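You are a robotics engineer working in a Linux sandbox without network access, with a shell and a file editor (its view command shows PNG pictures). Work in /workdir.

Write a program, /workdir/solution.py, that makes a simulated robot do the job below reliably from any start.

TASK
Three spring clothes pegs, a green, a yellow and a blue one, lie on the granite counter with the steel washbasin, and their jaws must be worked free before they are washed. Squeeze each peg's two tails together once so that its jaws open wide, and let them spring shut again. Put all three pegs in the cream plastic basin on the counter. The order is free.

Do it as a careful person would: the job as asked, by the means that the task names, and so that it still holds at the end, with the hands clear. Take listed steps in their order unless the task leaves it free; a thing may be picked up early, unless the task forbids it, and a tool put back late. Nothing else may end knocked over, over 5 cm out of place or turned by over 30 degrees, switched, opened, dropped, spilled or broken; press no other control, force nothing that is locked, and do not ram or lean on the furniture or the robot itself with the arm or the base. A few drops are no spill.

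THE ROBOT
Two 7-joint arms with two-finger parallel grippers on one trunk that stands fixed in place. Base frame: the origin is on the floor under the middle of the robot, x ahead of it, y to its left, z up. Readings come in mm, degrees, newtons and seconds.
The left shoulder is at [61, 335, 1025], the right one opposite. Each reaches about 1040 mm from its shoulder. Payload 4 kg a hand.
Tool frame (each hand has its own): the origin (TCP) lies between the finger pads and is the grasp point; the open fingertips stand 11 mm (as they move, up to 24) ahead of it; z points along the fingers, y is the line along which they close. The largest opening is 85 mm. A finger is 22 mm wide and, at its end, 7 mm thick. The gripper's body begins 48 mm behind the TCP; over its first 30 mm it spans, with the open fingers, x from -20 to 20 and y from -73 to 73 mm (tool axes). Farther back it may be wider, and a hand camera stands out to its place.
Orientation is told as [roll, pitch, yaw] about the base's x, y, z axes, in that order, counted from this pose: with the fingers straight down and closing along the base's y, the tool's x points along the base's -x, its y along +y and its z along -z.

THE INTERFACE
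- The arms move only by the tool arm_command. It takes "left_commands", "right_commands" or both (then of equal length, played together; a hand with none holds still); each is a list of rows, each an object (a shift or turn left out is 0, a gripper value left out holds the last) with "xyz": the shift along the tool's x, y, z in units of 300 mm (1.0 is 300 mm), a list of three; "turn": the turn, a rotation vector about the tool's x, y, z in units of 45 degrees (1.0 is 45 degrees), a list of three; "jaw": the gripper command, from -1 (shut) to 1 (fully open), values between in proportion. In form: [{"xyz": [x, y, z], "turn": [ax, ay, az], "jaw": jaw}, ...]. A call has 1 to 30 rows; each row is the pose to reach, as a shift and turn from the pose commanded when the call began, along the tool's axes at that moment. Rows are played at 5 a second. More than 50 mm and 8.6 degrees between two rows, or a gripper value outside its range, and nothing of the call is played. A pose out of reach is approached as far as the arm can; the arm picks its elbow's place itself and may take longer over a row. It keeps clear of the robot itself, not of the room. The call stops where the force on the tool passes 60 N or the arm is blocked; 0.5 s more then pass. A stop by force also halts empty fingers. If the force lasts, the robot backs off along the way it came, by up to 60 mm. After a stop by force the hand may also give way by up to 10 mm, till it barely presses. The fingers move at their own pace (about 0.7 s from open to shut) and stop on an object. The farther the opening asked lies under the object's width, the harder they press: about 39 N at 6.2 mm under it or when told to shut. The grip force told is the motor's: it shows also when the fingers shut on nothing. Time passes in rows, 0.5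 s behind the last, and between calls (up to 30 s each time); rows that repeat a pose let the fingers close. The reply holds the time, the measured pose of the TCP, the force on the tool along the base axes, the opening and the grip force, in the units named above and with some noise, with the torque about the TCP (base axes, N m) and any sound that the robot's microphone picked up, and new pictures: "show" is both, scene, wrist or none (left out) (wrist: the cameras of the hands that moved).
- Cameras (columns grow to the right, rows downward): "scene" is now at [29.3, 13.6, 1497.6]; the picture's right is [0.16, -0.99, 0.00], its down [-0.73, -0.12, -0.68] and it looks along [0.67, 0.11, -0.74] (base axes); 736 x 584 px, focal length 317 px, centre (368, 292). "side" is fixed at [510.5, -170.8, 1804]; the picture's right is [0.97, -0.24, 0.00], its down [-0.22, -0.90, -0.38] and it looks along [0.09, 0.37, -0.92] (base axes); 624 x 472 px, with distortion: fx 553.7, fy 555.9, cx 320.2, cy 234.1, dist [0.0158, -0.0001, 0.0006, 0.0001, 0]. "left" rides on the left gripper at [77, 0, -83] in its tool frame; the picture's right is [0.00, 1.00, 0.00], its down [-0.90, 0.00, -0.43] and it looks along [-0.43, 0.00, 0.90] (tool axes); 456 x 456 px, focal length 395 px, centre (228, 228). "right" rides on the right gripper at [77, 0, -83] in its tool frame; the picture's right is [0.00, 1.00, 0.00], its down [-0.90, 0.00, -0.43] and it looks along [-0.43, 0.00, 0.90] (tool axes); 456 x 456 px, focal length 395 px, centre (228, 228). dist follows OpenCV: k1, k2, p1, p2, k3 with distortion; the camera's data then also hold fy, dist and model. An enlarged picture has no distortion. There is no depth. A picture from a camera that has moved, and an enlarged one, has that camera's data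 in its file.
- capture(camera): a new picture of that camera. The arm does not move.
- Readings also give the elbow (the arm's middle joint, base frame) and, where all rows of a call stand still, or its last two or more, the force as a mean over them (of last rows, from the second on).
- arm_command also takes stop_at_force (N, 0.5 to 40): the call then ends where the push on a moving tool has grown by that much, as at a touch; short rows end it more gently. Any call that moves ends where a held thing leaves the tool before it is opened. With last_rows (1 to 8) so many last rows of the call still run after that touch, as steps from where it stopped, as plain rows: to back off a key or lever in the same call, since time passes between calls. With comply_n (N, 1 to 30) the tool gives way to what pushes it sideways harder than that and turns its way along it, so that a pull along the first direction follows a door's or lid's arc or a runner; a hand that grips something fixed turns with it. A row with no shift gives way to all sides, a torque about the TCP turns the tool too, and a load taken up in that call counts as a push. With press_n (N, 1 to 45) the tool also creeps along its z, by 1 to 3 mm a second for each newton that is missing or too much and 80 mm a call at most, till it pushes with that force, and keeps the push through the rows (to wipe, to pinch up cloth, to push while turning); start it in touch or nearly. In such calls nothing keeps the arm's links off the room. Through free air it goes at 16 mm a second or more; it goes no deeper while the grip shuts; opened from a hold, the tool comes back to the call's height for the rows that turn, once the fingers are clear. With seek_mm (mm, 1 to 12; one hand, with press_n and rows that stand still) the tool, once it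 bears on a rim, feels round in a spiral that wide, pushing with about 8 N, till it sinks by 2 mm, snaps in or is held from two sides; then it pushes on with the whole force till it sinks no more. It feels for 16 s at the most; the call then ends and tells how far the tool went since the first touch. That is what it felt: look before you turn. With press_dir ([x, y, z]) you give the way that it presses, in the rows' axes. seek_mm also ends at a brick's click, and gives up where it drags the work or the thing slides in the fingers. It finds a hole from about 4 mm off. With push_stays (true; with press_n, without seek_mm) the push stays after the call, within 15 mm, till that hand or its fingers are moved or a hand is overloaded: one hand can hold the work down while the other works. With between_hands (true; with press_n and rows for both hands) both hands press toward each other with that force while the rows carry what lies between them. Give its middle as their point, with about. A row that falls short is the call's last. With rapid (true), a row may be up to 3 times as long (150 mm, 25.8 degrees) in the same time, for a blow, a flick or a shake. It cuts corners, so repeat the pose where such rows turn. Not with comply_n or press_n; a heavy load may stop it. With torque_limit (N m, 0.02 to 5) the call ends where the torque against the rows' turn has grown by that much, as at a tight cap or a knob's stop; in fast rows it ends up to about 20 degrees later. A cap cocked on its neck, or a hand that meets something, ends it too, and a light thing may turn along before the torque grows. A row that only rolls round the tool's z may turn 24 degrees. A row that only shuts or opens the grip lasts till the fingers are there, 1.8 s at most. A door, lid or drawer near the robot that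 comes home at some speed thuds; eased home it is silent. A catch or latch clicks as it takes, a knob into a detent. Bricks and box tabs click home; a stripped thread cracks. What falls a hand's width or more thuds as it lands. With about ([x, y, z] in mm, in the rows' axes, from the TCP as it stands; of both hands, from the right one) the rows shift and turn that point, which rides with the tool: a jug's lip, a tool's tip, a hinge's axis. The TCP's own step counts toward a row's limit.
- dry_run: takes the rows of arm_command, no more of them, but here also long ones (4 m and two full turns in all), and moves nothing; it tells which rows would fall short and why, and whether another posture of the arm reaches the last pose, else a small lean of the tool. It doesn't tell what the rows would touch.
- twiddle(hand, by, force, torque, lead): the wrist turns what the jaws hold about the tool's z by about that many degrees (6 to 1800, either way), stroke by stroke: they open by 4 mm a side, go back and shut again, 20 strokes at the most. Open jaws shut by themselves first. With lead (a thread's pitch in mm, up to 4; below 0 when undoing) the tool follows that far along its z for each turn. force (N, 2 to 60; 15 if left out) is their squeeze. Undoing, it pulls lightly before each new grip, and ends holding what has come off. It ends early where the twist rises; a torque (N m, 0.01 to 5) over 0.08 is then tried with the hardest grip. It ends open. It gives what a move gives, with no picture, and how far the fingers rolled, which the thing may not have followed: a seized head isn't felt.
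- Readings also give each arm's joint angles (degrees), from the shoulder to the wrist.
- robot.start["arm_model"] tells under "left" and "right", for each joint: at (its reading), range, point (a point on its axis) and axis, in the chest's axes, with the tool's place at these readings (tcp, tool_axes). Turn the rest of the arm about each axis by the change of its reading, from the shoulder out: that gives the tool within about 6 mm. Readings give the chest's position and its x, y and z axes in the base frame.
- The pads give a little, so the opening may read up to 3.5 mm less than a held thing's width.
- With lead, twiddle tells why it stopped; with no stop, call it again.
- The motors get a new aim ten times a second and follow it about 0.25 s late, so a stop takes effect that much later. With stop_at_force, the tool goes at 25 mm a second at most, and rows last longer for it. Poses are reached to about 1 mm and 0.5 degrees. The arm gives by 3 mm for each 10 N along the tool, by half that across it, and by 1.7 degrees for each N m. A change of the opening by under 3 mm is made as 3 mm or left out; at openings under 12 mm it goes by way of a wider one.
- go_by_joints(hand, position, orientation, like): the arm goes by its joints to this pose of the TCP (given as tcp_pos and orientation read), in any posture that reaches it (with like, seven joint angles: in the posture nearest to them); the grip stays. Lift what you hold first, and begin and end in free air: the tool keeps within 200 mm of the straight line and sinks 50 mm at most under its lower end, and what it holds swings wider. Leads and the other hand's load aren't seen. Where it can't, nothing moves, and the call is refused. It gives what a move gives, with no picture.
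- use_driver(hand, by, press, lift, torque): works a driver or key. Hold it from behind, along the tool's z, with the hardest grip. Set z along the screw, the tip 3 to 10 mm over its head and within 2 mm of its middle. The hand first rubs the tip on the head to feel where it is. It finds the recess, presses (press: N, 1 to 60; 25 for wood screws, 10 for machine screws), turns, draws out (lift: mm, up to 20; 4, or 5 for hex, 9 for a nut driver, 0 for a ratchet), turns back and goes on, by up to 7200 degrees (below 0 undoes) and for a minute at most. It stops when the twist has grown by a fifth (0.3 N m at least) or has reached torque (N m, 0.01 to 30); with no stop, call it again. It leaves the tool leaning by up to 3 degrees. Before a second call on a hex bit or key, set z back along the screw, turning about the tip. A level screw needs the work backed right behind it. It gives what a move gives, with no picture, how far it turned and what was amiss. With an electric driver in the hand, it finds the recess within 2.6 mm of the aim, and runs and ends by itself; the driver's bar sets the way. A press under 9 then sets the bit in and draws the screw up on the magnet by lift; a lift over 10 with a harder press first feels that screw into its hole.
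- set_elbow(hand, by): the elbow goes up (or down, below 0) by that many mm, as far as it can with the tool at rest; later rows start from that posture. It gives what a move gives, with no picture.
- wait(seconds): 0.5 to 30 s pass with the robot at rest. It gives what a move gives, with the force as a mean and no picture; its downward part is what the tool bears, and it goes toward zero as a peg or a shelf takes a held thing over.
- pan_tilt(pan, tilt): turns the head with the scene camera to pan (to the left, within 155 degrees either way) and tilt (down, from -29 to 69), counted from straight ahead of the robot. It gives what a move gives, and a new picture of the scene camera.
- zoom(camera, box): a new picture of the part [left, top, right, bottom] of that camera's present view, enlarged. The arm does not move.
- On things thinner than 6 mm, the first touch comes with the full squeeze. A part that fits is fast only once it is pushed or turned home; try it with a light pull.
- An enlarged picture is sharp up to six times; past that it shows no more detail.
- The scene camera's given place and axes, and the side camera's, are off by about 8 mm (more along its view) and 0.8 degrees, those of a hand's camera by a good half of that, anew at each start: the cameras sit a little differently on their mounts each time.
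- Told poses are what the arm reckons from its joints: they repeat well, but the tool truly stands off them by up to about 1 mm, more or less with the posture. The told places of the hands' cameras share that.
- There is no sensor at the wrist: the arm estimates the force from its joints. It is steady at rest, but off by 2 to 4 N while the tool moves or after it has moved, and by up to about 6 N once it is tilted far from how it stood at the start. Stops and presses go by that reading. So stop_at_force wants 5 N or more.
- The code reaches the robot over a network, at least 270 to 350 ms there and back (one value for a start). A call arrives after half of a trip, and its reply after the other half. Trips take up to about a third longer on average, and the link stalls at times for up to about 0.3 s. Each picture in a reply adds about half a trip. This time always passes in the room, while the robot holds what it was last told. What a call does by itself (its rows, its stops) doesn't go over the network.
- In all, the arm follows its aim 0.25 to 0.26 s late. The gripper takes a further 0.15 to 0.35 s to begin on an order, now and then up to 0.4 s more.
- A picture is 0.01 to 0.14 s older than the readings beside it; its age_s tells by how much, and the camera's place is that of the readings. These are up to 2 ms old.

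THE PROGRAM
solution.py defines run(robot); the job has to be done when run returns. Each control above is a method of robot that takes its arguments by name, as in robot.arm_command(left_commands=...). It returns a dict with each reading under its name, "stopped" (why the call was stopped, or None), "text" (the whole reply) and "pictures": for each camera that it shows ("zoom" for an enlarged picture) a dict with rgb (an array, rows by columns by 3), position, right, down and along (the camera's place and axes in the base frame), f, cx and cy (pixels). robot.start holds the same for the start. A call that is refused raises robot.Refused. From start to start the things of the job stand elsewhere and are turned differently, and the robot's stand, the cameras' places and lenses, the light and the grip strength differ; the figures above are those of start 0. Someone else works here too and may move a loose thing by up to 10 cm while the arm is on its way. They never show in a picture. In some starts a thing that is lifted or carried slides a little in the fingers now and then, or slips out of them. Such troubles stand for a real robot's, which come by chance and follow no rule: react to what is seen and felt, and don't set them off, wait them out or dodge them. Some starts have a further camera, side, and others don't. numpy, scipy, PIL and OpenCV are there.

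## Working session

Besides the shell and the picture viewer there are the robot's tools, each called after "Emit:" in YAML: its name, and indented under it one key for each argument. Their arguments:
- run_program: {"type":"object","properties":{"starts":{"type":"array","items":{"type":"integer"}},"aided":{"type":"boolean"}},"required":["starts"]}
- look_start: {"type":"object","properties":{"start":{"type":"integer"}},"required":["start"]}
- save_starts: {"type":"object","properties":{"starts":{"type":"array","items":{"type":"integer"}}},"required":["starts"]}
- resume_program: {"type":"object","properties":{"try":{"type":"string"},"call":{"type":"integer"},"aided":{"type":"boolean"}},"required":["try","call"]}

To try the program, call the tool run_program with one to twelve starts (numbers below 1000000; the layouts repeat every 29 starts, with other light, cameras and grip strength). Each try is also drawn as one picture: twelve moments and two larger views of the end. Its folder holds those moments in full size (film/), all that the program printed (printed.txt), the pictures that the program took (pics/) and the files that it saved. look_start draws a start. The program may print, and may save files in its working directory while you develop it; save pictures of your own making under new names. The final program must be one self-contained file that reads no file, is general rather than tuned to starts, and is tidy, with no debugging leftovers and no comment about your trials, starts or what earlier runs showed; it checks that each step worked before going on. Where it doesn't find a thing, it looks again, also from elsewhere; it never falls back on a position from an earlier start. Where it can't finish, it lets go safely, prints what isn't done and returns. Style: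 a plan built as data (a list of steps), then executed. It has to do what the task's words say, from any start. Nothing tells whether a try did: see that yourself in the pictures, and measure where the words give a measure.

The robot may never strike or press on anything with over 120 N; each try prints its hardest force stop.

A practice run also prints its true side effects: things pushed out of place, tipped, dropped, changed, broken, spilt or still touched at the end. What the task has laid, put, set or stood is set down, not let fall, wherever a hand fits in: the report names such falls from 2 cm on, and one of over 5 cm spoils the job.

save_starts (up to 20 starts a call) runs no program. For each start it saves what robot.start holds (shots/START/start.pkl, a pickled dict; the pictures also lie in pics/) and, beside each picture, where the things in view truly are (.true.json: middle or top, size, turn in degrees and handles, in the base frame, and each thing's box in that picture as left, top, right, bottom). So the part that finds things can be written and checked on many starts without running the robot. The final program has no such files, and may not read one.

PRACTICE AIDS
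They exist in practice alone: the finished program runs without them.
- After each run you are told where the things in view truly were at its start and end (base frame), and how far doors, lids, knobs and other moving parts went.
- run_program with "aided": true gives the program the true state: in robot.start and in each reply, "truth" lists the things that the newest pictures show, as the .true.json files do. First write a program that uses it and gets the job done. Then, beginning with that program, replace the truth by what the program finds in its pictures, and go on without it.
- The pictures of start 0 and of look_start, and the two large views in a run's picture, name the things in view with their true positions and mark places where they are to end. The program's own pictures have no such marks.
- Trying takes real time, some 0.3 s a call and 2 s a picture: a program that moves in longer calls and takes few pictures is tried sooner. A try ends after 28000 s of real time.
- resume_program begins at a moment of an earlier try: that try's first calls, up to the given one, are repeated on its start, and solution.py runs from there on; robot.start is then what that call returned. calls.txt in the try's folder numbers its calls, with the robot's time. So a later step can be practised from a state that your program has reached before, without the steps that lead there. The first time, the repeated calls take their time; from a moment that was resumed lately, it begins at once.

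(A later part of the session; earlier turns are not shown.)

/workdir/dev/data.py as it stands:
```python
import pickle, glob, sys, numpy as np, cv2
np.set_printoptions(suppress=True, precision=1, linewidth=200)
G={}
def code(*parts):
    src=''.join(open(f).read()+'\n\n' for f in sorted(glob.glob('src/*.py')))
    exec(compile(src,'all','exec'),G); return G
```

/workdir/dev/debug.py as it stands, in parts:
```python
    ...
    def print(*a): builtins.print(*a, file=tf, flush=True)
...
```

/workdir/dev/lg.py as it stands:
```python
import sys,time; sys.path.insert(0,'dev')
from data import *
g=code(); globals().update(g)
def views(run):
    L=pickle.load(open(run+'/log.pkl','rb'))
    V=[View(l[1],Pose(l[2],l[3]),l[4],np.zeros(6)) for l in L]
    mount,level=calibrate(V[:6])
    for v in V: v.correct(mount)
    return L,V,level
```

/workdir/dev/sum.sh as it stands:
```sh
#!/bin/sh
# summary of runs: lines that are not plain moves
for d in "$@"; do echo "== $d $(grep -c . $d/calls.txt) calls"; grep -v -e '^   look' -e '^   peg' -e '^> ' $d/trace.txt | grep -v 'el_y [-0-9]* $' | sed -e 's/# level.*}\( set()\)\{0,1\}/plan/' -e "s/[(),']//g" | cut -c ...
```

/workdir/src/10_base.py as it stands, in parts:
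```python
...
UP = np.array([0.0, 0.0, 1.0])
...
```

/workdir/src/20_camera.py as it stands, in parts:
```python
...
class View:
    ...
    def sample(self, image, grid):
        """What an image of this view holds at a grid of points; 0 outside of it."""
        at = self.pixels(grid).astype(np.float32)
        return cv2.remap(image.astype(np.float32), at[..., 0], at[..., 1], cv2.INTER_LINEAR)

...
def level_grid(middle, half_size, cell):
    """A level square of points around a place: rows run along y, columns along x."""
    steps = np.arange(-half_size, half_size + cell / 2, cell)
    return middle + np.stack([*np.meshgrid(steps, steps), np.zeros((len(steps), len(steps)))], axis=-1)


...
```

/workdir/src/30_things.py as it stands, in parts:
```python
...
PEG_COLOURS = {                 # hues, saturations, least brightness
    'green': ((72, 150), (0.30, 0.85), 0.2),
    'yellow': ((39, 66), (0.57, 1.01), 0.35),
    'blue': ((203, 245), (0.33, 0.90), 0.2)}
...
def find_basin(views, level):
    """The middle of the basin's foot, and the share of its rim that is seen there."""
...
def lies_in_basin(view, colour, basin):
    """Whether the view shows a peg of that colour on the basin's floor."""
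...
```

Emit:
run_program:
  starts: [1,2,3,5,6,7,8,9]

```text
start 1: the program ran to its end; ended at 288 s after 115 calls; force stops 0; side effects: none; picture: runs/011_start1/film.png
truly, at the start (base frame, mm): clothes peg jaw middle [500.0, 280.0, 866.0], turned to -0.0 degrees (shut 0.0, open 17.0); clothes peg middle [493.0, 273.0, 866.0], turned 128.0 degrees; small basin middle [815.0, 12.0, 913.0], turned -90.0 degrees; clothes peg jaw middle [593.0, -5.0, 866.0], turned to -0.0 degrees (shut 0.0, open 17.0); clothes peg middle [600.0, 0.0, 866.0], turned -62.0 degrees; clothes peg jaw middle [525.0, -26.0, 866.0], turned to -0.0 degrees (shut 0.0, open 17.0); clothes peg middle [515.0, -25.0, 866.0], turned 79.0 degrees; soap sliver middle [575.0, 87.0, 863.0], turned -60.0 degrees; body lotion pump middle [547.0, 456.0, 1030.0], slid to -0.0 (shut 0.0, open 13.0)
truly, at the end (base frame, mm): clothes peg jaw middle [812.0, 9.0, 881.0], turned to -0.0 degrees (shut 0.0, open 17.0); clothes peg middle [815.0, 18.0, 881.0], turned -21.0 degrees; small basin middle [815.0, 12.0, 913.0], turned -90.0 degrees; clothes peg jaw middle [840.0, 12.0, 870.0], turned to -0.0 degrees (shut 0.0, open 17.0); clothes peg middle [843.0, 21.0, 870.0], turned -22.0 degrees; clothes peg jaw middle [831.0, -5.0, 870.0], turned to -0.0 degrees (shut 0.0, open 17.0); clothes peg middle [828.0, -14.0, 870.0], turned 152.0 degrees; soap sliver middle [575.0, 87.0, 863.0], turned -60.0 degrees; lid middle [1044.0, 38.0, 1090.0], turned -65.0 degrees; disinfectant bottle middle [1044.0, 38.0, 979.0], turned -65.0 degrees; washbasin tap middle [807.0, 430.0, 1071.0], turned to 0.0 degrees (shut 0.0, open 120.0); nail brush middle [597.0, 384.0, 888.0], turned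 -28.0 degrees; hand wash pump middle [624.0, 459.0, 1000.0], slid to -0.0 (shut 0.0, open 13.0); sponge middle [1065.0, 148.0, 894.0]; body lotion pump middle [547.0, 456.0, 1030.0], slid to -0.0 (shut 0.0, open 13.0); round soap cake middle [735.0, 436.0, 905.0], turned -90.0 degrees
truly, parts that move: clothes peg jaw turns from 0 (shut) to 17 (open) degrees: -0 at the start, -0 to -0 on the way, -0 at the end; clothes peg jaw turns from 0 (shut) to 17 (open) degrees: -0 at the start, -0 to 17 on the way, 17 at the end; clothes peg jaw turns from 0 (shut) to 17 (open) degrees: -0 at the start, -0 to -0 on the way, -0 at the end; body lotion pump slides from 0 (shut) to 13 (open) mm: -0 at the start, -0 to -0 on the way, -0 at the end; hand wash pump slides from 0 (shut) to 13 (open) mm: -0 at the start, -0 to -0 on the way, -0 at the end; clothes peg jaw turns from 0 (shut) to 17 (open) degrees: -0 at the start, -0 to -0 on the way, -0 at the end; clothes peg jaw turns from 0 (shut) to 17 (open) degrees: -0 at the start, -0 to -0 on the way, -0 at the end; clothes peg jaw turns from 0 (shut) to 17 (open) degrees: -0 at the start, -0 to -0 on the way, -0 at the end
All three pegs are squeezed and lie in the basin.

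start 2: the program ran to its end; ended at 324 s after 130 calls; force stops 0; side effects: none; picture: runs/011_start2/film.png
truly, at the start (base frame, mm): clothes peg jaw middle [492.0, 370.0, 866.0], turned to -0.0 degrees (shut 0.0, open 17.0); clothes peg middle [501.0, 375.0, 866.0], turned -69.0 degrees; small basin middle [815.0, 62.0, 913.0], turned -90.0 degrees; clothes peg jaw middle [608.0, 113.0, 866.0], turned to -0.0 degrees (shut 0.0, open 17.0); clothes peg middle [617.0, 118.0, 866.0], turned -69.0 degrees; clothes peg jaw middle [510.0, 175.0, 866.0], turned to -0.0 degrees (shut 0.0, open 17.0); clothes peg middle [501.0, 172.0, 866.0], turned 105.0 degrees; body lotion pump middle [547.0, 506.0, 1030.0], slid to -0.0 (shut 0.0, open 13.0); soap sliver middle [575.0, 137.0, 863.0], turned -60.0 degrees; hand wash pump middle [625.0, 509.0, 1000.0], slid to -0.0 (shut 0.0, open 13.0); body lotion bottle middle [550.0, 510.0, 933.0], turned -40.0 degrees
truly, at the end (base frame, mm): clothes peg jaw middle [846.0, 53.0, 870.0], turned to -0.0 degrees (shut 0.0, open 17.0); clothes peg middle [844.0, 44.0, 870.0], turned 160.0 degrees; small basin middle [815.0, 62.0, 913.0], turned -90.0 degrees; clothes peg jaw middle [831.0, 63.0, 880.0], turned to -0.0 degrees (shut 0.0, open 17.0); clothes peg middle [831.0, 67.0, 872.0], turned -15.0 degrees; clothes peg jaw middle [852.0, 81.0, 870.0], turned to -0.0 degrees (shut 0.0, open 17.0); clothes peg middle [849.0, 72.0, 870.0], turned 156.0 degrees; soap sliver middle [575.0, 137.0, 863.0], turned -60.0 degrees; lid middle [1044.0, 88.0, 1090.0], turned -65.0 degrees; disinfectant bottle middle [1044.0, 88.0, 979.0], turned -65.0 degrees; wooden spatula middle [905.0, -300.0, 1032.0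], turned -85.0 degrees; soap box middle [965.0, -272.0, 1050.0], turned -80.0 degrees; washbasin tap middle [807.0, 480.0, 1071.0], turned to 0.0 degrees (shut 0.0, open 120.0)
truly, parts that move: clothes peg jaw turns from 0 (shut) to 17 (open) degrees: -0 at the start, -0 to -0 on the way, -0 at the end; clothes peg jaw turns from 0 (shut) to 17 (open) degrees: -0 at the start, -0 to -0 on the way, -0 at the end; clothes peg jaw turns from 0 (shut) to 17 (open) degrees: -0 at the start, -0 to -0 on the way, -0 at the end; body lotion pump slides from 0 (shut) to 13 (open) mm: -0 at the start, -0 to -0 on the way, -0 at the end; hand wash pump slides from 0 (shut) to 13 (open) mm: -0 at the start, -0 to -0 on the way, -0 at the end; washbasin tap turns from 0 (shut) to 120 (open) degrees: 0 at the start, 0 to 0 on the way, 0 at the end; clothes peg jaw turns from 0 (shut) to 17 (open) degrees: 17 at the start, 17 to 17 on the way, 17 at the end; clothes peg jaw turns from 0 (shut) to 17 (open) degrees: -0 at the start, -0 to -0 on the way, -0 at the end
All three pegs are squeezed and lie in the basin.

start 3: the program ran to its end; ended at 280 s after 115 calls; force stops 0; side effects: none; picture: runs/011_start3/film.png
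truly, at the start (base frame, mm): clothes peg jaw middle [508.0, 227.0, 866.0], turned to -0.0 degrees (shut 0.0, open 17.0); clothes peg middle [499.0, 224.0, 866.0], turned 106.0 degrees; small basin middle [815.0, 62.0, 913.0], turned -90.0 degrees; clothes peg jaw middle [568.0, 41.0, 866.0], turned to -0.0 degrees (shut 0.0, open 17.0); clothes peg middle [576.0, 46.0, 866.0], turned -66.0 degrees; clothes peg jaw middle [525.0, 122.0, 866.0], turned to -0.0 degrees (shut 0.0, open 17.0); clothes peg middle [515.0, 123.0, 866.0], turned 75.0 degrees; body lotion pump middle [547.0, 506.0, 1030.0], slid to -0.0 (shut 0.0, open 13.0); soap sliver middle [575.0, 137.0, 863.0], turned -60.0 degrees; body lotion bottle middle [550.0, 510.0, 933.0], turned -40.0 degrees; hand wash pump middle [624.0, 509.0, 1000.0], slid to -0.0 (shut 0.0, open 13.0); nail brush middle [597.0, 434.0, 888.0], turned -28.0 degrees; hand wash bottle middle [625.0, 512.0, 918.0], turned -10.0 degrees
truly, at the end (base frame, mm): clothes peg jaw middle [824.0, 51.0, 867.0], turned to -0.0 degrees (shut 0.0, open 17.0); clothes peg middle [824.0, 51.0, 876.0], turned -10.0 degrees; small basin middle [815.0, 62.0, 913.0], turned -90.0 degrees; clothes peg jaw middle [843.0, 61.0, 870.0], turned to -0.0 degrees (shut 0.0, open 17.0); clothes peg middle [845.0, 70.0, 870.0], turned -19.0 degrees; clothes peg jaw middle [832.0, 41.0, 870.0], turned to -0.0 degrees (shut 0.0, open 17.0); clothes peg middle [830.0, 31.0, 870.0], turned 163.0 degrees; soap sliver middle [575.0, 137.0, 863.0], turned -60.0 degrees; disinfectant bottle middle [1044.0, 88.0, 979.0], turned -65.0 degrees; wooden spatula middle [905.0, -300.0, 1032.0], turned -85.0 degrees; soap box middle [965.0, -272.0, 1050.0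], turned -80.0 degrees; washbasin tap middle [807.0, 480.0, 1071.0], turned to 0.0 degrees (shut 0.0, open 120.0)
truly, parts that move: clothes peg jaw turns from 0 (shut) to 17 (open) degrees: -0 at the start, -0 to -0 on the way, -0 at the end; clothes peg jaw turns from 0 (shut) to 17 (open) degrees: -0 at the start, -0 to 17 on the way, 17 at the end; clothes peg jaw turns from 0 (shut) to 17 (open) degrees: -0 at the start, -0 to -0 on the way, -0 at the end; body lotion pump slides from 0 (shut) to 13 (open) mm: -0 at the start, -0 to -0 on the way, -0 at the end; hand wash pump slides from 0 (shut) to 13 (open) mm: -0 at the start, -0 to -0 on the way, -0 at the end; washbasin tap turns from 0 (shut) to 120 (open) degrees: 0 at the start, 0 to 0 on the way, 0 at the end; clothes peg jaw turns from 0 (shut) to 17 (open) degrees: -0 at the start, -0 to -0 on the way, -0 at the end; clothes peg jaw turns from 0 (shut) to 17 (open) degrees: -0 at the start, -0 to -0 on the way, -0 at the end
All three pegs are squeezed and lie in the basin.

start 5: the program ran to its end; ended at 260 s after 114 calls; force stops 0; side effects: none; picture: runs/011_start5/film.png
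truly, at the start (base frame, mm): clothes peg jaw middle [542.0, 162.0, 866.0], turned to -0.0 degrees (shut 0.0, open 17.0); clothes peg middle [549.0, 169.0, 866.0], turned -49.0 degrees; small basin middle [815.0, 12.0, 913.0], turned -90.0 degrees; clothes peg jaw middle [611.0, -20.0, 866.0], turned to -0.0 degrees (shut 0.0, open 17.0); clothes peg middle [610.0, -10.0, 866.0], turned -5.0 degrees; clothes peg jaw middle [507.0, 43.0, 866.0], turned to -0.0 degrees (shut 0.0, open 17.0); clothes peg middle [498.0, 46.0, 866.0], turned 65.0 degrees; body lotion pump middle [547.0, 456.0, 1030.0], slid to -0.0 (shut 0.0, open 13.0); soap sliver middle [575.0, 87.0, 863.0], turned -60.0 degrees
truly, at the end (base frame, mm): clothes peg jaw middle [829.0, -15.0, 870.0], turned to -0.0 degrees (shut 0.0, open 17.0); clothes peg middle [831.0, -6.0, 870.0], turned -23.0 degrees; small basin middle [815.0, 12.0, 913.0], turned -90.0 degrees; clothes peg jaw middle [841.0, 12.0, 870.0], turned to -0.0 degrees (shut 0.0, open 17.0); clothes peg middle [844.0, 22.0, 870.0], turned -23.0 degrees; clothes peg jaw middle [821.0, 5.0, 881.0], turned to -0.0 degrees (shut 0.0, open 17.0); clothes peg middle [824.0, 14.0, 881.0], turned -22.0 degrees; soap sliver middle [575.0, 87.0, 863.0], turned -60.0 degrees; lid middle [1044.0, 38.0, 1090.0], turned -65.0 degrees; disinfectant bottle middle [1044.0, 38.0, 979.0], turned -65.0 degrees; washbasin tap middle [807.0, 430.0, 1071.0], turned to 0.0 degrees (shut 0.0, open 120.0); nail brush middle [597.0, 384.0, 888.0], turned -28.0 degrees; hand wash pump middle [624.0, 459.0, 1000.0], slid to -0.0 (shut 0.0, open 13.0); sponge middle [1065.0, 148.0, 894.0]; body lotion pump middle [547.0, 456.0, 1030.0], slid to -0.0 (shut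 0.0, open 13.0); round soap cake middle [735.0, 436.0, 905.0], turned -90.0 degrees
truly, parts that move: clothes peg jaw turns from 0 (shut) to 17 (open) degrees: -0 at the start, -0 to -0 on the way, -0 at the end; clothes peg jaw turns from 0 (shut) to 17 (open) degrees: -0 at the start, -0 to -0 on the way, -0 at the end; clothes peg jaw turns from 0 (shut) to 17 (open) degrees: -0 at the start, -0 to 17 on the way, 17 at the end; body lotion pump slides from 0 (shut) to 13 (open) mm: -0 at the start, -0 to -0 on the way, -0 at the end; hand wash pump slides from 0 (shut) to 13 (open) mm: -0 at the start, -0 to -0 on the way, -0 at the end; clothes peg jaw turns from 0 (shut) to 17 (open) degrees: 17 at the start, 17 to 17 on the way, 17 at the end; clothes peg jaw turns from 0 (shut) to 17 (open) degrees: -0 at the start, -0 to -0 on the way, -0 at the end; clothes peg jaw turns from 0 (shut) to 17 (open) degrees: -0 at the start, -0 to -0 on the way, -0 at the end
All three pegs are squeezed and lie in the basin.

start 6: the program ran to its end; ended at 268 s after 114 calls; force stops 0; side effects: none; picture: runs/011_start6/film.png
truly, at the start (base frame, mm): clothes peg jaw middle [568.0, 286.0, 866.0], turned to -0.0 degrees (shut 0.0, open 17.0); clothes peg middle [569.0, 276.0, 866.0], turned -179.0 degrees; small basin middle [815.0, 12.0, 913.0], turned -90.0 degrees; clothes peg jaw middle [550.0, 16.0, 866.0], turned to -0.0 degrees (shut 0.0, open 17.0); clothes peg middle [560.0, 15.0, 866.0], turned -103.0 degrees; clothes peg jaw middle [491.0, 31.0, 866.0], turned to -0.0 degrees (shut 0.0, open 17.0); clothes peg middle [500.0, 36.0, 866.0], turned -70.0 degrees; body lotion pump middle [547.0, 456.0, 1030.0], slid to -0.0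 (shut 0.0, open 13.0); hand wash pump middle [624.0, 459.0, 1000.0], slid to -0.0 (shut 0.0, open 13.0); body lotion bottle middle [550.0, 460.0, 933.0], turned -40.0 degrees; nail brush middle [597.0, 384.0, 888.0], turned -28.0 degrees; soap sliver middle [575.0, 87.0, 863.0], turned -60.0 degrees; hand wash bottle middle [625.0, 462.0, 918.0], turned -10.0 degrees
truly, at the end (base frame, mm): clothes peg jaw middle [842.0, 5.0, 870.0], turned to -0.0 degrees (shut 0.0, open 17.0); clothes peg middle [839.0, -4.0, 870.0], turned 159.0 degrees; small basin middle [815.0, 12.0, 913.0], turned -90.0 degrees; clothes peg jaw middle [847.0, 16.0, 870.0], turned to -0.0 degrees (shut 0.0, open 17.0); clothes peg middle [849.0, 25.0, 870.0], turned -24.0 degrees; clothes peg jaw middle [832.0, -18.0, 870.0], turned to -0.0 degrees (shut 0.0, open 17.0); clothes peg middle [834.0, -9.0, 870.0], turned -22.0 degrees; soap sliver middle [575.0, 87.0, 863.0], turned -60.0 degrees; lid middle [1044.0, 38.0, 1090.0], turned -65.0 degrees; disinfectant bottle middle [1044.0, 38.0, 979.0], turned -65.0 degrees; washbasin tap middle [807.0, 430.0, 1071.0], turned to 0.0 degrees (shut 0.0, open 120.0); nail brush middle [597.0, 384.0, 888.0], turned -28.0 degrees; hand wash pump middle [624.0, 459.0, 1000.0], slid to -0.0 (shut 0.0, open 13.0); sponge middle [1065.0, 148.0, 894.0]; round soap cake middle [735.0, 436.0, 905.0], turned -90.0 degrees; body lotion pump middle [547.0, 456.0, 1030.0], slid to -0.0 (shut 0.0, open 13.0)
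truly, parts that move: clothes peg jaw turns from 0 (shut) to 17 (open) degrees: -0 at the start, -0 to -0 on the way, -0 at the end; clothes peg jaw turns from 0 (shut) to 17 (open) degrees: -0 at the start, -0 to -0 on the way, -0 at the end; clothes peg jaw turns from 0 (shut) to 17 (open) degrees: -0 at the start, -0 to -0 on the way, -0 at the end; body lotion pump slides from 0 (shut) to 13 (open) mm: -0 at the start, -0 to -0 on the way, -0 at the end; hand wash pump slides from 0 (shut) to 13 (open) mm: -0 at the start, -0 to -0 on the way, -0 at the end; washbasin tap turns from 0 (shut) to 120 (open) degrees: 0 at the start, 0 to 0 on the way, 0 at the end; clothes peg jaw turns from 0 (shut) to 17 (open) degrees: 17 at the start, 17 to 17 on the way, 17 at the end; clothes peg jaw turns from 0 (shut) to 17 (open) degrees: -0 at the start, -0 to -0 on the way, -0 at the end
All three pegs are squeezed and lie in the basin.

start 7: the program ran to its end; ended at 381 s after 159 calls; force stops 0; side effects: none; picture: runs/011_start7/film.png
truly, at the start (base frame, mm): clothes peg jaw middle [552.0, 230.0, 866.0], turned to -0.0 degrees (shut 0.0, open 17.0); clothes peg middle [553.0, 240.0, 866.0], turned -17.0 degrees; small basin middle [815.0, 12.0, 913.0], turned -90.0 degrees; clothes peg jaw middle [623.0, 31.0, 866.0], turned to -0.0 degrees (shut 0.0, open 17.0); clothes peg middle [630.0, 36.0, 866.0], turned -63.0 degrees; clothes peg jaw middle [581.0, -20.0, 866.0], turned to -0.0 degrees (shut 0.0, open 17.0); clothes peg middle [582.0, -29.0, 866.0], turned 178.0 degrees; body lotion pump middle [547.0, 456.0, 1030.0], slid to -0.0 (shut 0.0, open 13.0); hand wash pump middle [625.0, 459.0, 1000.0], slid to -0.0 (shut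 0.0, open 13.0); body lotion bottle middle [550.0, 460.0, 933.0], turned -40.0 degrees; soap sliver middle [575.0, 87.0, 863.0], turned -60.0 degrees; nail brush middle [597.0, 384.0, 888.0], turned -28.0 degrees; hand wash bottle middle [625.0, 462.0, 918.0], turned -10.0 degrees
truly, at the end (base frame, mm): clothes peg jaw middle [841.0, 9.0, 870.0], turned to -0.0 degrees (shut 0.0, open 17.0); clothes peg middle [843.0, 18.0, 870.0], turned -22.0 degrees; small basin middle [815.0, 12.0, 913.0], turned -90.0 degrees; clothes peg jaw middle [834.0, -7.0, 870.0], turned to -0.0 degrees (shut 0.0, open 17.0); clothes peg middle [829.0, -16.0, 870.0], turned -20.0 degrees; clothes peg jaw middle [842.0, 5.0, 881.0], turned to -0.0 degrees (shut 0.0, open 17.0); clothes peg middle [839.0, -5.0, 881.0], turned 156.0 degrees; soap sliver middle [575.0, 87.0, 863.0], turned -60.0 degrees; lid middle [1044.0, 38.0, 1090.0], turned -65.0 degrees; disinfectant bottle middle [1044.0, 38.0, 979.0], turned -65.0 degrees; washbasin tap middle [807.0, 430.0, 1071.0], turned to 0.0 degrees (shut 0.0, open 120.0); nail brush middle [597.0, 384.0, 888.0], turned -28.0 degrees; hand wash pump middle [625.0, 459.0, 1000.0], slid to -0.0 (shut 0.0, open 13.0); sponge middle [1065.0, 148.0, 894.0]; round soap cake middle [735.0, 436.0, 905.0], turned -90.0 degrees; body lotion pump middle [547.0, 456.0, 1030.0], slid to -0.0 (shut 0.0, open 13.0)
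truly, parts that move: clothes peg jaw turns from 0 (shut) to 17 (open) degrees: -0 at the start, -0 to -0 on the way, -0 at the end; clothes peg jaw turns from 0 (shut) to 17 (open) degrees: -0 at the start, -0 to 17 on the way, 17 at the end; clothes peg jaw turns from 0 (shut) to 17 (open) degrees: -0 at the start, -0 to -0 on the way, -0 at the end; body lotion pump slides from 0 (shut) to 13 (open) mm: -0 at the start, -0 to -0 on the way, -0 at the end; hand wash pump slides from 0 (shut) to 13 (open) mm: -0 at the start, -0 to -0 on the way, -0 at the end; washbasin tap turns from 0 (shut) to 120 (open) degrees: 0 at the start, 0 to 0 on the way, 0 at the end; clothes peg jaw turns from 0 (shut) to 17 (open) degrees: -0 at the start, -0 to -0 on the way, -0 at the end; clothes peg jaw turns from 0 (shut) to 17 (open) degrees: -0 at the start, -0 to -0 on the way, -0 at the end
put_in_basin: the peg has slipped out
squeeze: there is no room for the hand at the blue peg
All three pegs are squeezed and lie in the basin.

start 8: the program ran to its end; ended at 295 s after 117 calls; force stops 0; side effects: none; picture: runs/011_start8/film.png
truly, at the start (base frame, mm): clothes peg jaw middle [533.0, 114.0, 866.0], turned to -0.0 degrees (shut 0.0, open 17.0); clothes peg middle [523.0, 113.0, 866.0], turned 92.0 degrees; small basin middle [815.0, 12.0, 913.0], turned -90.0 degrees; clothes peg jaw middle [614.0, 9.0, 866.0], turned to -0.0 degrees (shut 0.0, open 17.0); clothes peg middle [604.0, 10.0, 866.0], turned 80.0 degrees; clothes peg jaw middle [539.0, 34.0, 866.0], turned to -0.0 degrees (shut 0.0, open 17.0); clothes peg middle [536.0, 24.0, 866.0], turned 157.0 degrees; body lotion pump middle [547.0, 456.0, 1030.0], slid to -0.0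 (shut 0.0, open 13.0); soap sliver middle [575.0, 87.0, 863.0], turned -60.0 degrees
truly, at the end (base frame, mm): clothes peg jaw middle [841.0, 6.0, 881.0], turned to -0.0 degrees (shut 0.0, open 17.0); clothes peg middle [839.0, -3.0, 881.0], turned 157.0 degrees; small basin middle [815.0, 12.0, 913.0], turned -90.0 degrees; clothes peg jaw middle [845.0, 21.0, 870.0], turned to -0.0 degrees (shut 0.0, open 17.0); clothes peg middle [842.0, 12.0, 870.0], turned 156.0 degrees; clothes peg jaw middle [831.0, -4.0, 870.0], turned to -0.0 degrees (shut 0.0, open 17.0); clothes peg middle [829.0, -13.0, 870.0], turned 157.0 degrees; soap sliver middle [575.0, 87.0, 863.0], turned -60.0 degrees; lid middle [1044.0, 38.0, 1090.0], turned -65.0 degrees; disinfectant bottle middle [1044.0, 38.0, 979.0], turned -65.0 degrees; washbasin tap middle [807.0, 430.0, 1071.0], turned to 0.0 degrees (shut 0.0, open 120.0); nail brush middle [597.0, 384.0, 888.0], turned -28.0 degrees; hand wash pump middle [625.0, 459.0, 1000.0], slid to -0.0 (shut 0.0, open 13.0); sponge middle [1065.0, 148.0, 894.0]; round soap cake middle [735.0, 436.0, 905.0], turned -90.0 degrees; body lotion pump middle [547.0, 456.0, 1030.0], slid to -0.0 (shut 0.0, open 13.0)
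truly, parts that move: clothes peg jaw turns from 0 (shut) to 17 (open) degrees: -0 at the start, -0 to -0 on the way, -0 at the end; clothes peg jaw turns from 0 (shut) to 17 (open) degrees: -0 at the start, -0 to -0 on the way, -0 at the end; clothes peg jaw turns from 0 (shut) to 17 (open) degrees: -0 at the start, -0 to -0 on the way, -0 at the end; body lotion pump slides from 0 (shut) to 13 (open) mm: -0 at the start, -0 to -0 on the way, -0 at the end; hand wash pump slides from 0 (shut) to 13 (open) mm: -0 at the start, -0 to -0 on the way, -0 at the end; washbasin tap turns from 0 (shut) to 120 (open) degrees: 0 at the start, 0 to 0 on the way, 0 at the end; clothes peg jaw turns from 0 (shut) to 17 (open) degrees: 17 at the start, 17 to 17 on the way, 17 at the end; clothes peg jaw turns from 0 (shut) to 17 (open) degrees: -0 at the start, -0 to -0 on the way, -0 at the end
All three pegs are squeezed and lie in the basin.

start 9: the program ran to its end; ended at 285 s after 114 calls; force stops 0; side effects: none; picture: runs/011_start9/film.png
truly, at the start (base frame, mm): clothes peg jaw middle [575.0, 273.0, 866.0], turned to -0.0 degrees (shut 0.0, open 17.0); clothes peg middle [567.0, 268.0, 866.0], turned 114.0 degrees; small basin middle [815.0, 62.0, 913.0], turned -90.0 degrees; clothes peg jaw middle [640.0, 75.0, 866.0], turned to -0.0 degrees (shut 0.0, open 17.0); clothes peg middle [648.0, 70.0, 866.0], turned -129.0 degrees; clothes peg jaw middle [558.0, 41.0, 866.0], turned to -0.0 degrees (shut 0.0, open 17.0); clothes peg middle [550.0, 36.0, 866.0], turned 112.0 degrees; body lotion pump middle [547.0, 506.0, 1030.0], slid to -0.0 (shut 0.0, open 13.0)
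truly, at the end (base frame, mm): clothes peg jaw middle [810.0, 62.0, 870.0], turned to -0.0 degrees (shut 0.0, open 17.0); clothes peg middle [812.0, 71.0, 870.0], turned -22.0 degrees; small basin middle [815.0, 62.0, 913.0], turned -90.0 degrees; clothes peg jaw middle [845.0, 72.0, 870.0], turned to -0.0 degrees (shut 0.0, open 17.0); clothes peg middle [843.0, 63.0, 870.0], turned 158.0 degrees; clothes peg jaw middle [834.0, 44.0, 870.0], turned to -0.0 degrees (shut 0.0, open 17.0); clothes peg middle [832.0, 35.0, 870.0], turned 163.0 degrees; soap sliver middle [575.0, 137.0, 863.0], turned -60.0 degrees; disinfectant bottle middle [1044.0, 88.0, 979.0], turned -65.0 degrees; wooden spatula middle [905.0, -300.0, 1032.0], turned -85.0 degrees; soap box middle [965.0, -272.0, 1050.0], turned -80.0 degrees; washbasin tap middle [807.0, 480.0, 1071.0], turned to 0.0 degrees (shut 0.0, open 120.0)
truly, parts that move: clothes peg jaw turns from 0 (shut) to 17 (open) degrees: -0 at the start, -0 to 17 on the way, 17 at the end; clothes peg jaw turns from 0 (shut) to 17 (open) degrees: -0 at the start, -0 to -0 on the way, -0 at the end; clothes peg jaw turns from 0 (shut) to 17 (open) degrees: -0 at the start, -0 to -0 on the way, -0 at the end; body lotion pump slides from 0 (shut) to 13 (open) mm: -0 at the start, -0 to -0 on the way, -0 at the end; hand wash pump slides from 0 (shut) to 13 (open) mm: -0 at the start, -0 to -0 on the way, -0 at the end; washbasin tap turns from 0 (shut) to 120 (open) degrees: 0 at the start, 0 to 0 on the way, 0 at the end; clothes peg jaw turns from 0 (shut) to 17 (open) degrees: 17 at the start, 17 to 17 on the way, 17 at the end; clothes peg jaw turns from 0 (shut) to 17 (open) degrees: -0 at the start, -0 to -0 on the way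, -0 at the end
All three pegs are squeezed and lie in the basin.
```

```bash
cd /workdir
cp -r src /workdir/dev/src_v1; sed -n '/> put_in_basin/,/> survey/p' runs/011_start7/trace.txt | head -32| cut -c1-200; grep '^#' runs/011_start7/trace.txt | sed "s/[(),']//g"| cut -c1-330; dev/sum.sh runs/011_* | grep -v '^plan\|^All' | cut -c1-150
```

```text
> put_in_basin yellow
   . 65.8 [608.8  65.9 957.2] (y117 p0 r0) w22.8 F [ 0.1  0.1 -0.8] el_y 210 
   . 68.0 [612.   59.5 951.2] (y117 p27 r0) w22.8 F [ 1.1 -1.   0.5] el_y 301 
   look 9
   peg [626.4  29.7 860.5] -62.8 m0.88
   . 74.7 [625.5  30.6 888.9] (y117 p27 r0) w22.8 F [-0.8 -2.  -2. ] el_y 283 
   look 10
   . 77.3 [625.5  30.6 889.1] (y117 p27 r0) w14.3 F [-0.9 -1.9 -1.8] el_y 283 
   . 79.2 [617.5  47.4 924.5] (y117 p27 r0) w14.3 F [ 1.8 -2.1 -0.9] el_y 295 
   . 81.4 [619.   16.3 924.1] (y144 p27 r0) w14.3 F [ 0.7 -1.2 -0.9] el_y 214 
   . 83.7 [633.7   5.6 923.3] (y171 p27 r0) w14.3 F [-1.7  0.7 -0.7] el_y 125 
   . 86.0 [ 634.     6.1 1014. ] (y172 p27 r0) w0.0 F [ 0.2 -1.3  1.2] el_y 148 stopped in row 6 (left hand): the held thing left the tool; the commanded pose is now the measured one
   . 87.6 [ 634.     6.1 1013.9] (y172 p27 r0) w0.0 F [ 0.2 -1.3  1.2] el_y 148 
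put_in_basin: the peg has slipped out
> let_go
   . 89.9 [ 634.     6.2 1013.9] (y172 p27 r0) w22.8 F [ 0.2 -1.2  1.2] el_y 148 
   . 91.9 [ 633.7    6.1 1095.8] (y172 p27 r0) w22.8 F [ 0.8 -1.4 -1.9] el_y 162 
> survey
> put_in_basin green
   .193.0 [517.6 244.2 956.8] (y164 p0 r0) w23.1 F [-2.1 -0.7 -0.8] el_y 301 
   .195.3 [523.8 242.4 951.3] (y163 p27 r0) w23.1 F [-1.1 -1.  -0.7] el_y 327 
   look 27
   peg [555.3 232.7 860.5] -16.3 m0.88
   .202.0 [554.5 232.8 889. ] (y164 p27 r0) w23.1 F [-0.3  1.1  0.1] el_y 317 
   look 28
   .204.5 [554.6 232.8 889.1] (y164 p27 r0) w14.3 F [-0.3  1.1  0.2] el_y 317 
   .206.4 [537.1 237.7 924.1] (y164 p27 r0) w14.3 F [-1.  -2.4  1.7] el_y 322 
   .208.7 [524.2 124.8 923.9] (y168 p27 r0) w14.3 F [ 1.4 -1.9  0. ] el_y 239 
   .211.2 [634.1   5.8 924.4] (y172 p27 r0) w14.3 F [ 0.4 -1.6 -0.2] el_y 148 
   .213.2 [ 633.2    6.4 1013.3] (y172 p27 r0) w14.3 F [ 0.6 -0.9 -1.7] el_y 170 
   .215.9 [ 787.7   38.3 1014.4] (y156 p27 r0) w14.3 F [ 0.1 -1.4 -1.3] el_y 207 
   look 29
# level 860.5 [813.2  11.4 860.5] {green: [555.4 232.4 860.5] -16.0 m0.91 yellow: [627.1  29.2 860.5] -62.8 m0.92 blue: [578.3 -24.7 860.5] 178.1 m0.87} set [squeeze yellow put_in_basin yellow squeeze blue put_in_basin blue squeeze green put_in_basin green]
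# level 860.5 [813.1  11.2 860.5] {green: [555.3 232.5 860.5] -15.9 m0.91 yellow: [615.3   3.4 860.5] -12.0 m0.92 blue: [579.  -24.1 860.5] 176.8 m0.88} set [squeeze blue put_in_basin blue squeeze green put_in_basin green put_in_basin yellow]
# level 860.5 [813.2  11.5 860.5] {green: [555.1 232.9 860.5] -16.2 m0.91 yellow: [614.9   3.9 860.5] -12.0 m0.92 blue: [578.4 -23.9 860.5] 176.5 m0.87} set [squeeze green put_in_basin green put_in_basin yellow squeeze blue put_in_basin blue]
== runs/011_start1 115 calls
   .246.4 [816.7  11.7 903.2] y157 p21 r0 w14.7 F [-0.6  0.5  0.7] el_y 202 stopped in row 18 left hand: the force on the tool changed by as much as w
== runs/011_start2 130 calls
   .282.9 [833.2  60.1 903.8] y161 p27 r0 w14.8 F [2.1 1.9 3.2] el_y 169 stopped in row 17 left hand: the force on the tool changed by as much as was 
== runs/011_start3 115 calls
   .240.1 [825.8  55.3 903. ] y160 p27 r0 w14.8 F [-2.9  1.3  0.8] el_y 267 stopped in row 17 left hand: the force on the tool changed by as much as w
== runs/011_start5 114 calls
   .219.1 [826.    8.9 904.4] y157 p27 r0 w14.4 F [ 0.6 -0.2  1.3] el_y 221 stopped in row 18 left hand: the force on the tool changed by as much as w
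== runs/011_start6 114 calls
== runs/011_start7 159 calls
   . 86.0 [ 634.     6.1 1014. ] y172 p27 r0 w0.0 F [ 0.2 -1.3  1.2] el_y 148 stopped in row 6 left hand: the held thing left the tool; the commanded 
put_in_basin: the peg has slipped out
squeeze: there is no room for the hand at the blue peg
== runs/011_start8 117 calls
   .253.5 [828.7   6.  904. ] y157 p27 r0 w14.8 F [-1.9  1.5 -0.6] el_y 146 stopped in row 18 left hand: the force on the tool changed by as much as w
== runs/011_start9 114 calls
   .243.6 [815.5  61.8 901.4] y160 p21 r0 w14.5 F [1.4 2.1 2.7] el_y 248 stopped in row 18 left hand: the force on the tool changed by as much as was 
```

```bash
cd /workdir; cat > dev/t8.py <<'E'
import sys; sys.path.insert(0,'dev')
from lg import *
ims=[]
for r in sorted(glob.glob(sys.argv[1])):
    L,V,level=views(r)
    b,s=find_basin(V[5:6],level); out=[]; inside=set(); sat=[]
    for i,(l,v) in enumerate(zip(L,V)):
        after=l[0][0]=='put_in_basin' and 140<l[2][2]-level<170 and l[4]>20
        if after: inside.add(l[0][1])
        if after or (l[0][0]=='survey' and l[2][0]>690):
            seen={c for c in PEG_COLOURS if lies_in_basin(v,c,b)}
            if seen!=inside: out.append((i,'extra',seen-inside,'miss',inside-seen))
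            if 'yellow' not in inside:
                G=level_grid(b+10*UP,50,1.); S=v.sample(v.saturation*((v.hue>39)&(v.hue<66)),G); sat.append(round(float(np.percentile(S,99)),2))
    ims.append(cv2.resize(V[-1].rgb[50:260,130:340,::-1],(250,250)))
    print(r,out,sat)
while len(ims)%6: ims.append(ims[0]*0)
cv2.imwrite('v/a.png',np.vstack([np.hstack(ims[i:i+6]) for i in range(0,len(ims),6)]))
E
python dev/t8.py 'runs/0[01][019]_start*' 2>&1 | tail -12
```

```text
runs/009_start0 [] [0.41, 0.41, 0.45, 0.55, 0.52, 0.52, 0.51, 0.52, 0.53, 0.51, 0.52]
runs/010_start13 [] [0.41]
runs/010_start18 [] [0.37, 0.51, 0.55]
runs/010_start4 [] [0.43, 0.57, 0.54]
runs/011_start1 [] [0.32]
runs/011_start2 [] [0.2, 0.27, 0.32]
runs/011_start3 [] [0.45]
runs/011_start5 [] [0.46]
runs/011_start6 [] [0.41]
runs/011_start7 [] [0.46, 0.45, 0.46, 0.6]
runs/011_start8 [] [0.42]
runs/011_start9 [] [0.35]
```

```bash
cd /workdir && wc -l src/*.py dev/debug.py && cat dev/build.sh dev/sum.sh
```

```text
  177 src/10_base.py
  109 src/20_camera.py
  162 src/30_things.py
  102 src/40_counter.py
  151 src/50_plan.py
  292 src/60_job.py
   59 dev/debug.py
 1052 total
#!/bin/sh
cd /workdir
if [ "$1" = final ]; then cat src/*.py > solution.py; else cat src/*.py dev/debug.py > solution.py; fi
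python -c "import ast;ast.parse(open('solution.py').read())" && wc -l solution.py
#!/bin/sh
# summary of runs: lines that are not plain moves
for d in "$@"; do echo "== $d $(grep -c . $d/calls.txt) calls"; grep -v -e '^   look' -e '^   peg' -e '^> ' $d/trace.txt | grep -v 'el_y [-0-9]* $' | sed -e 's/# level.*}\( set()\)\{0,1\}/plan/' -e "s/[(),']//g" | cut -c1-210; done
```

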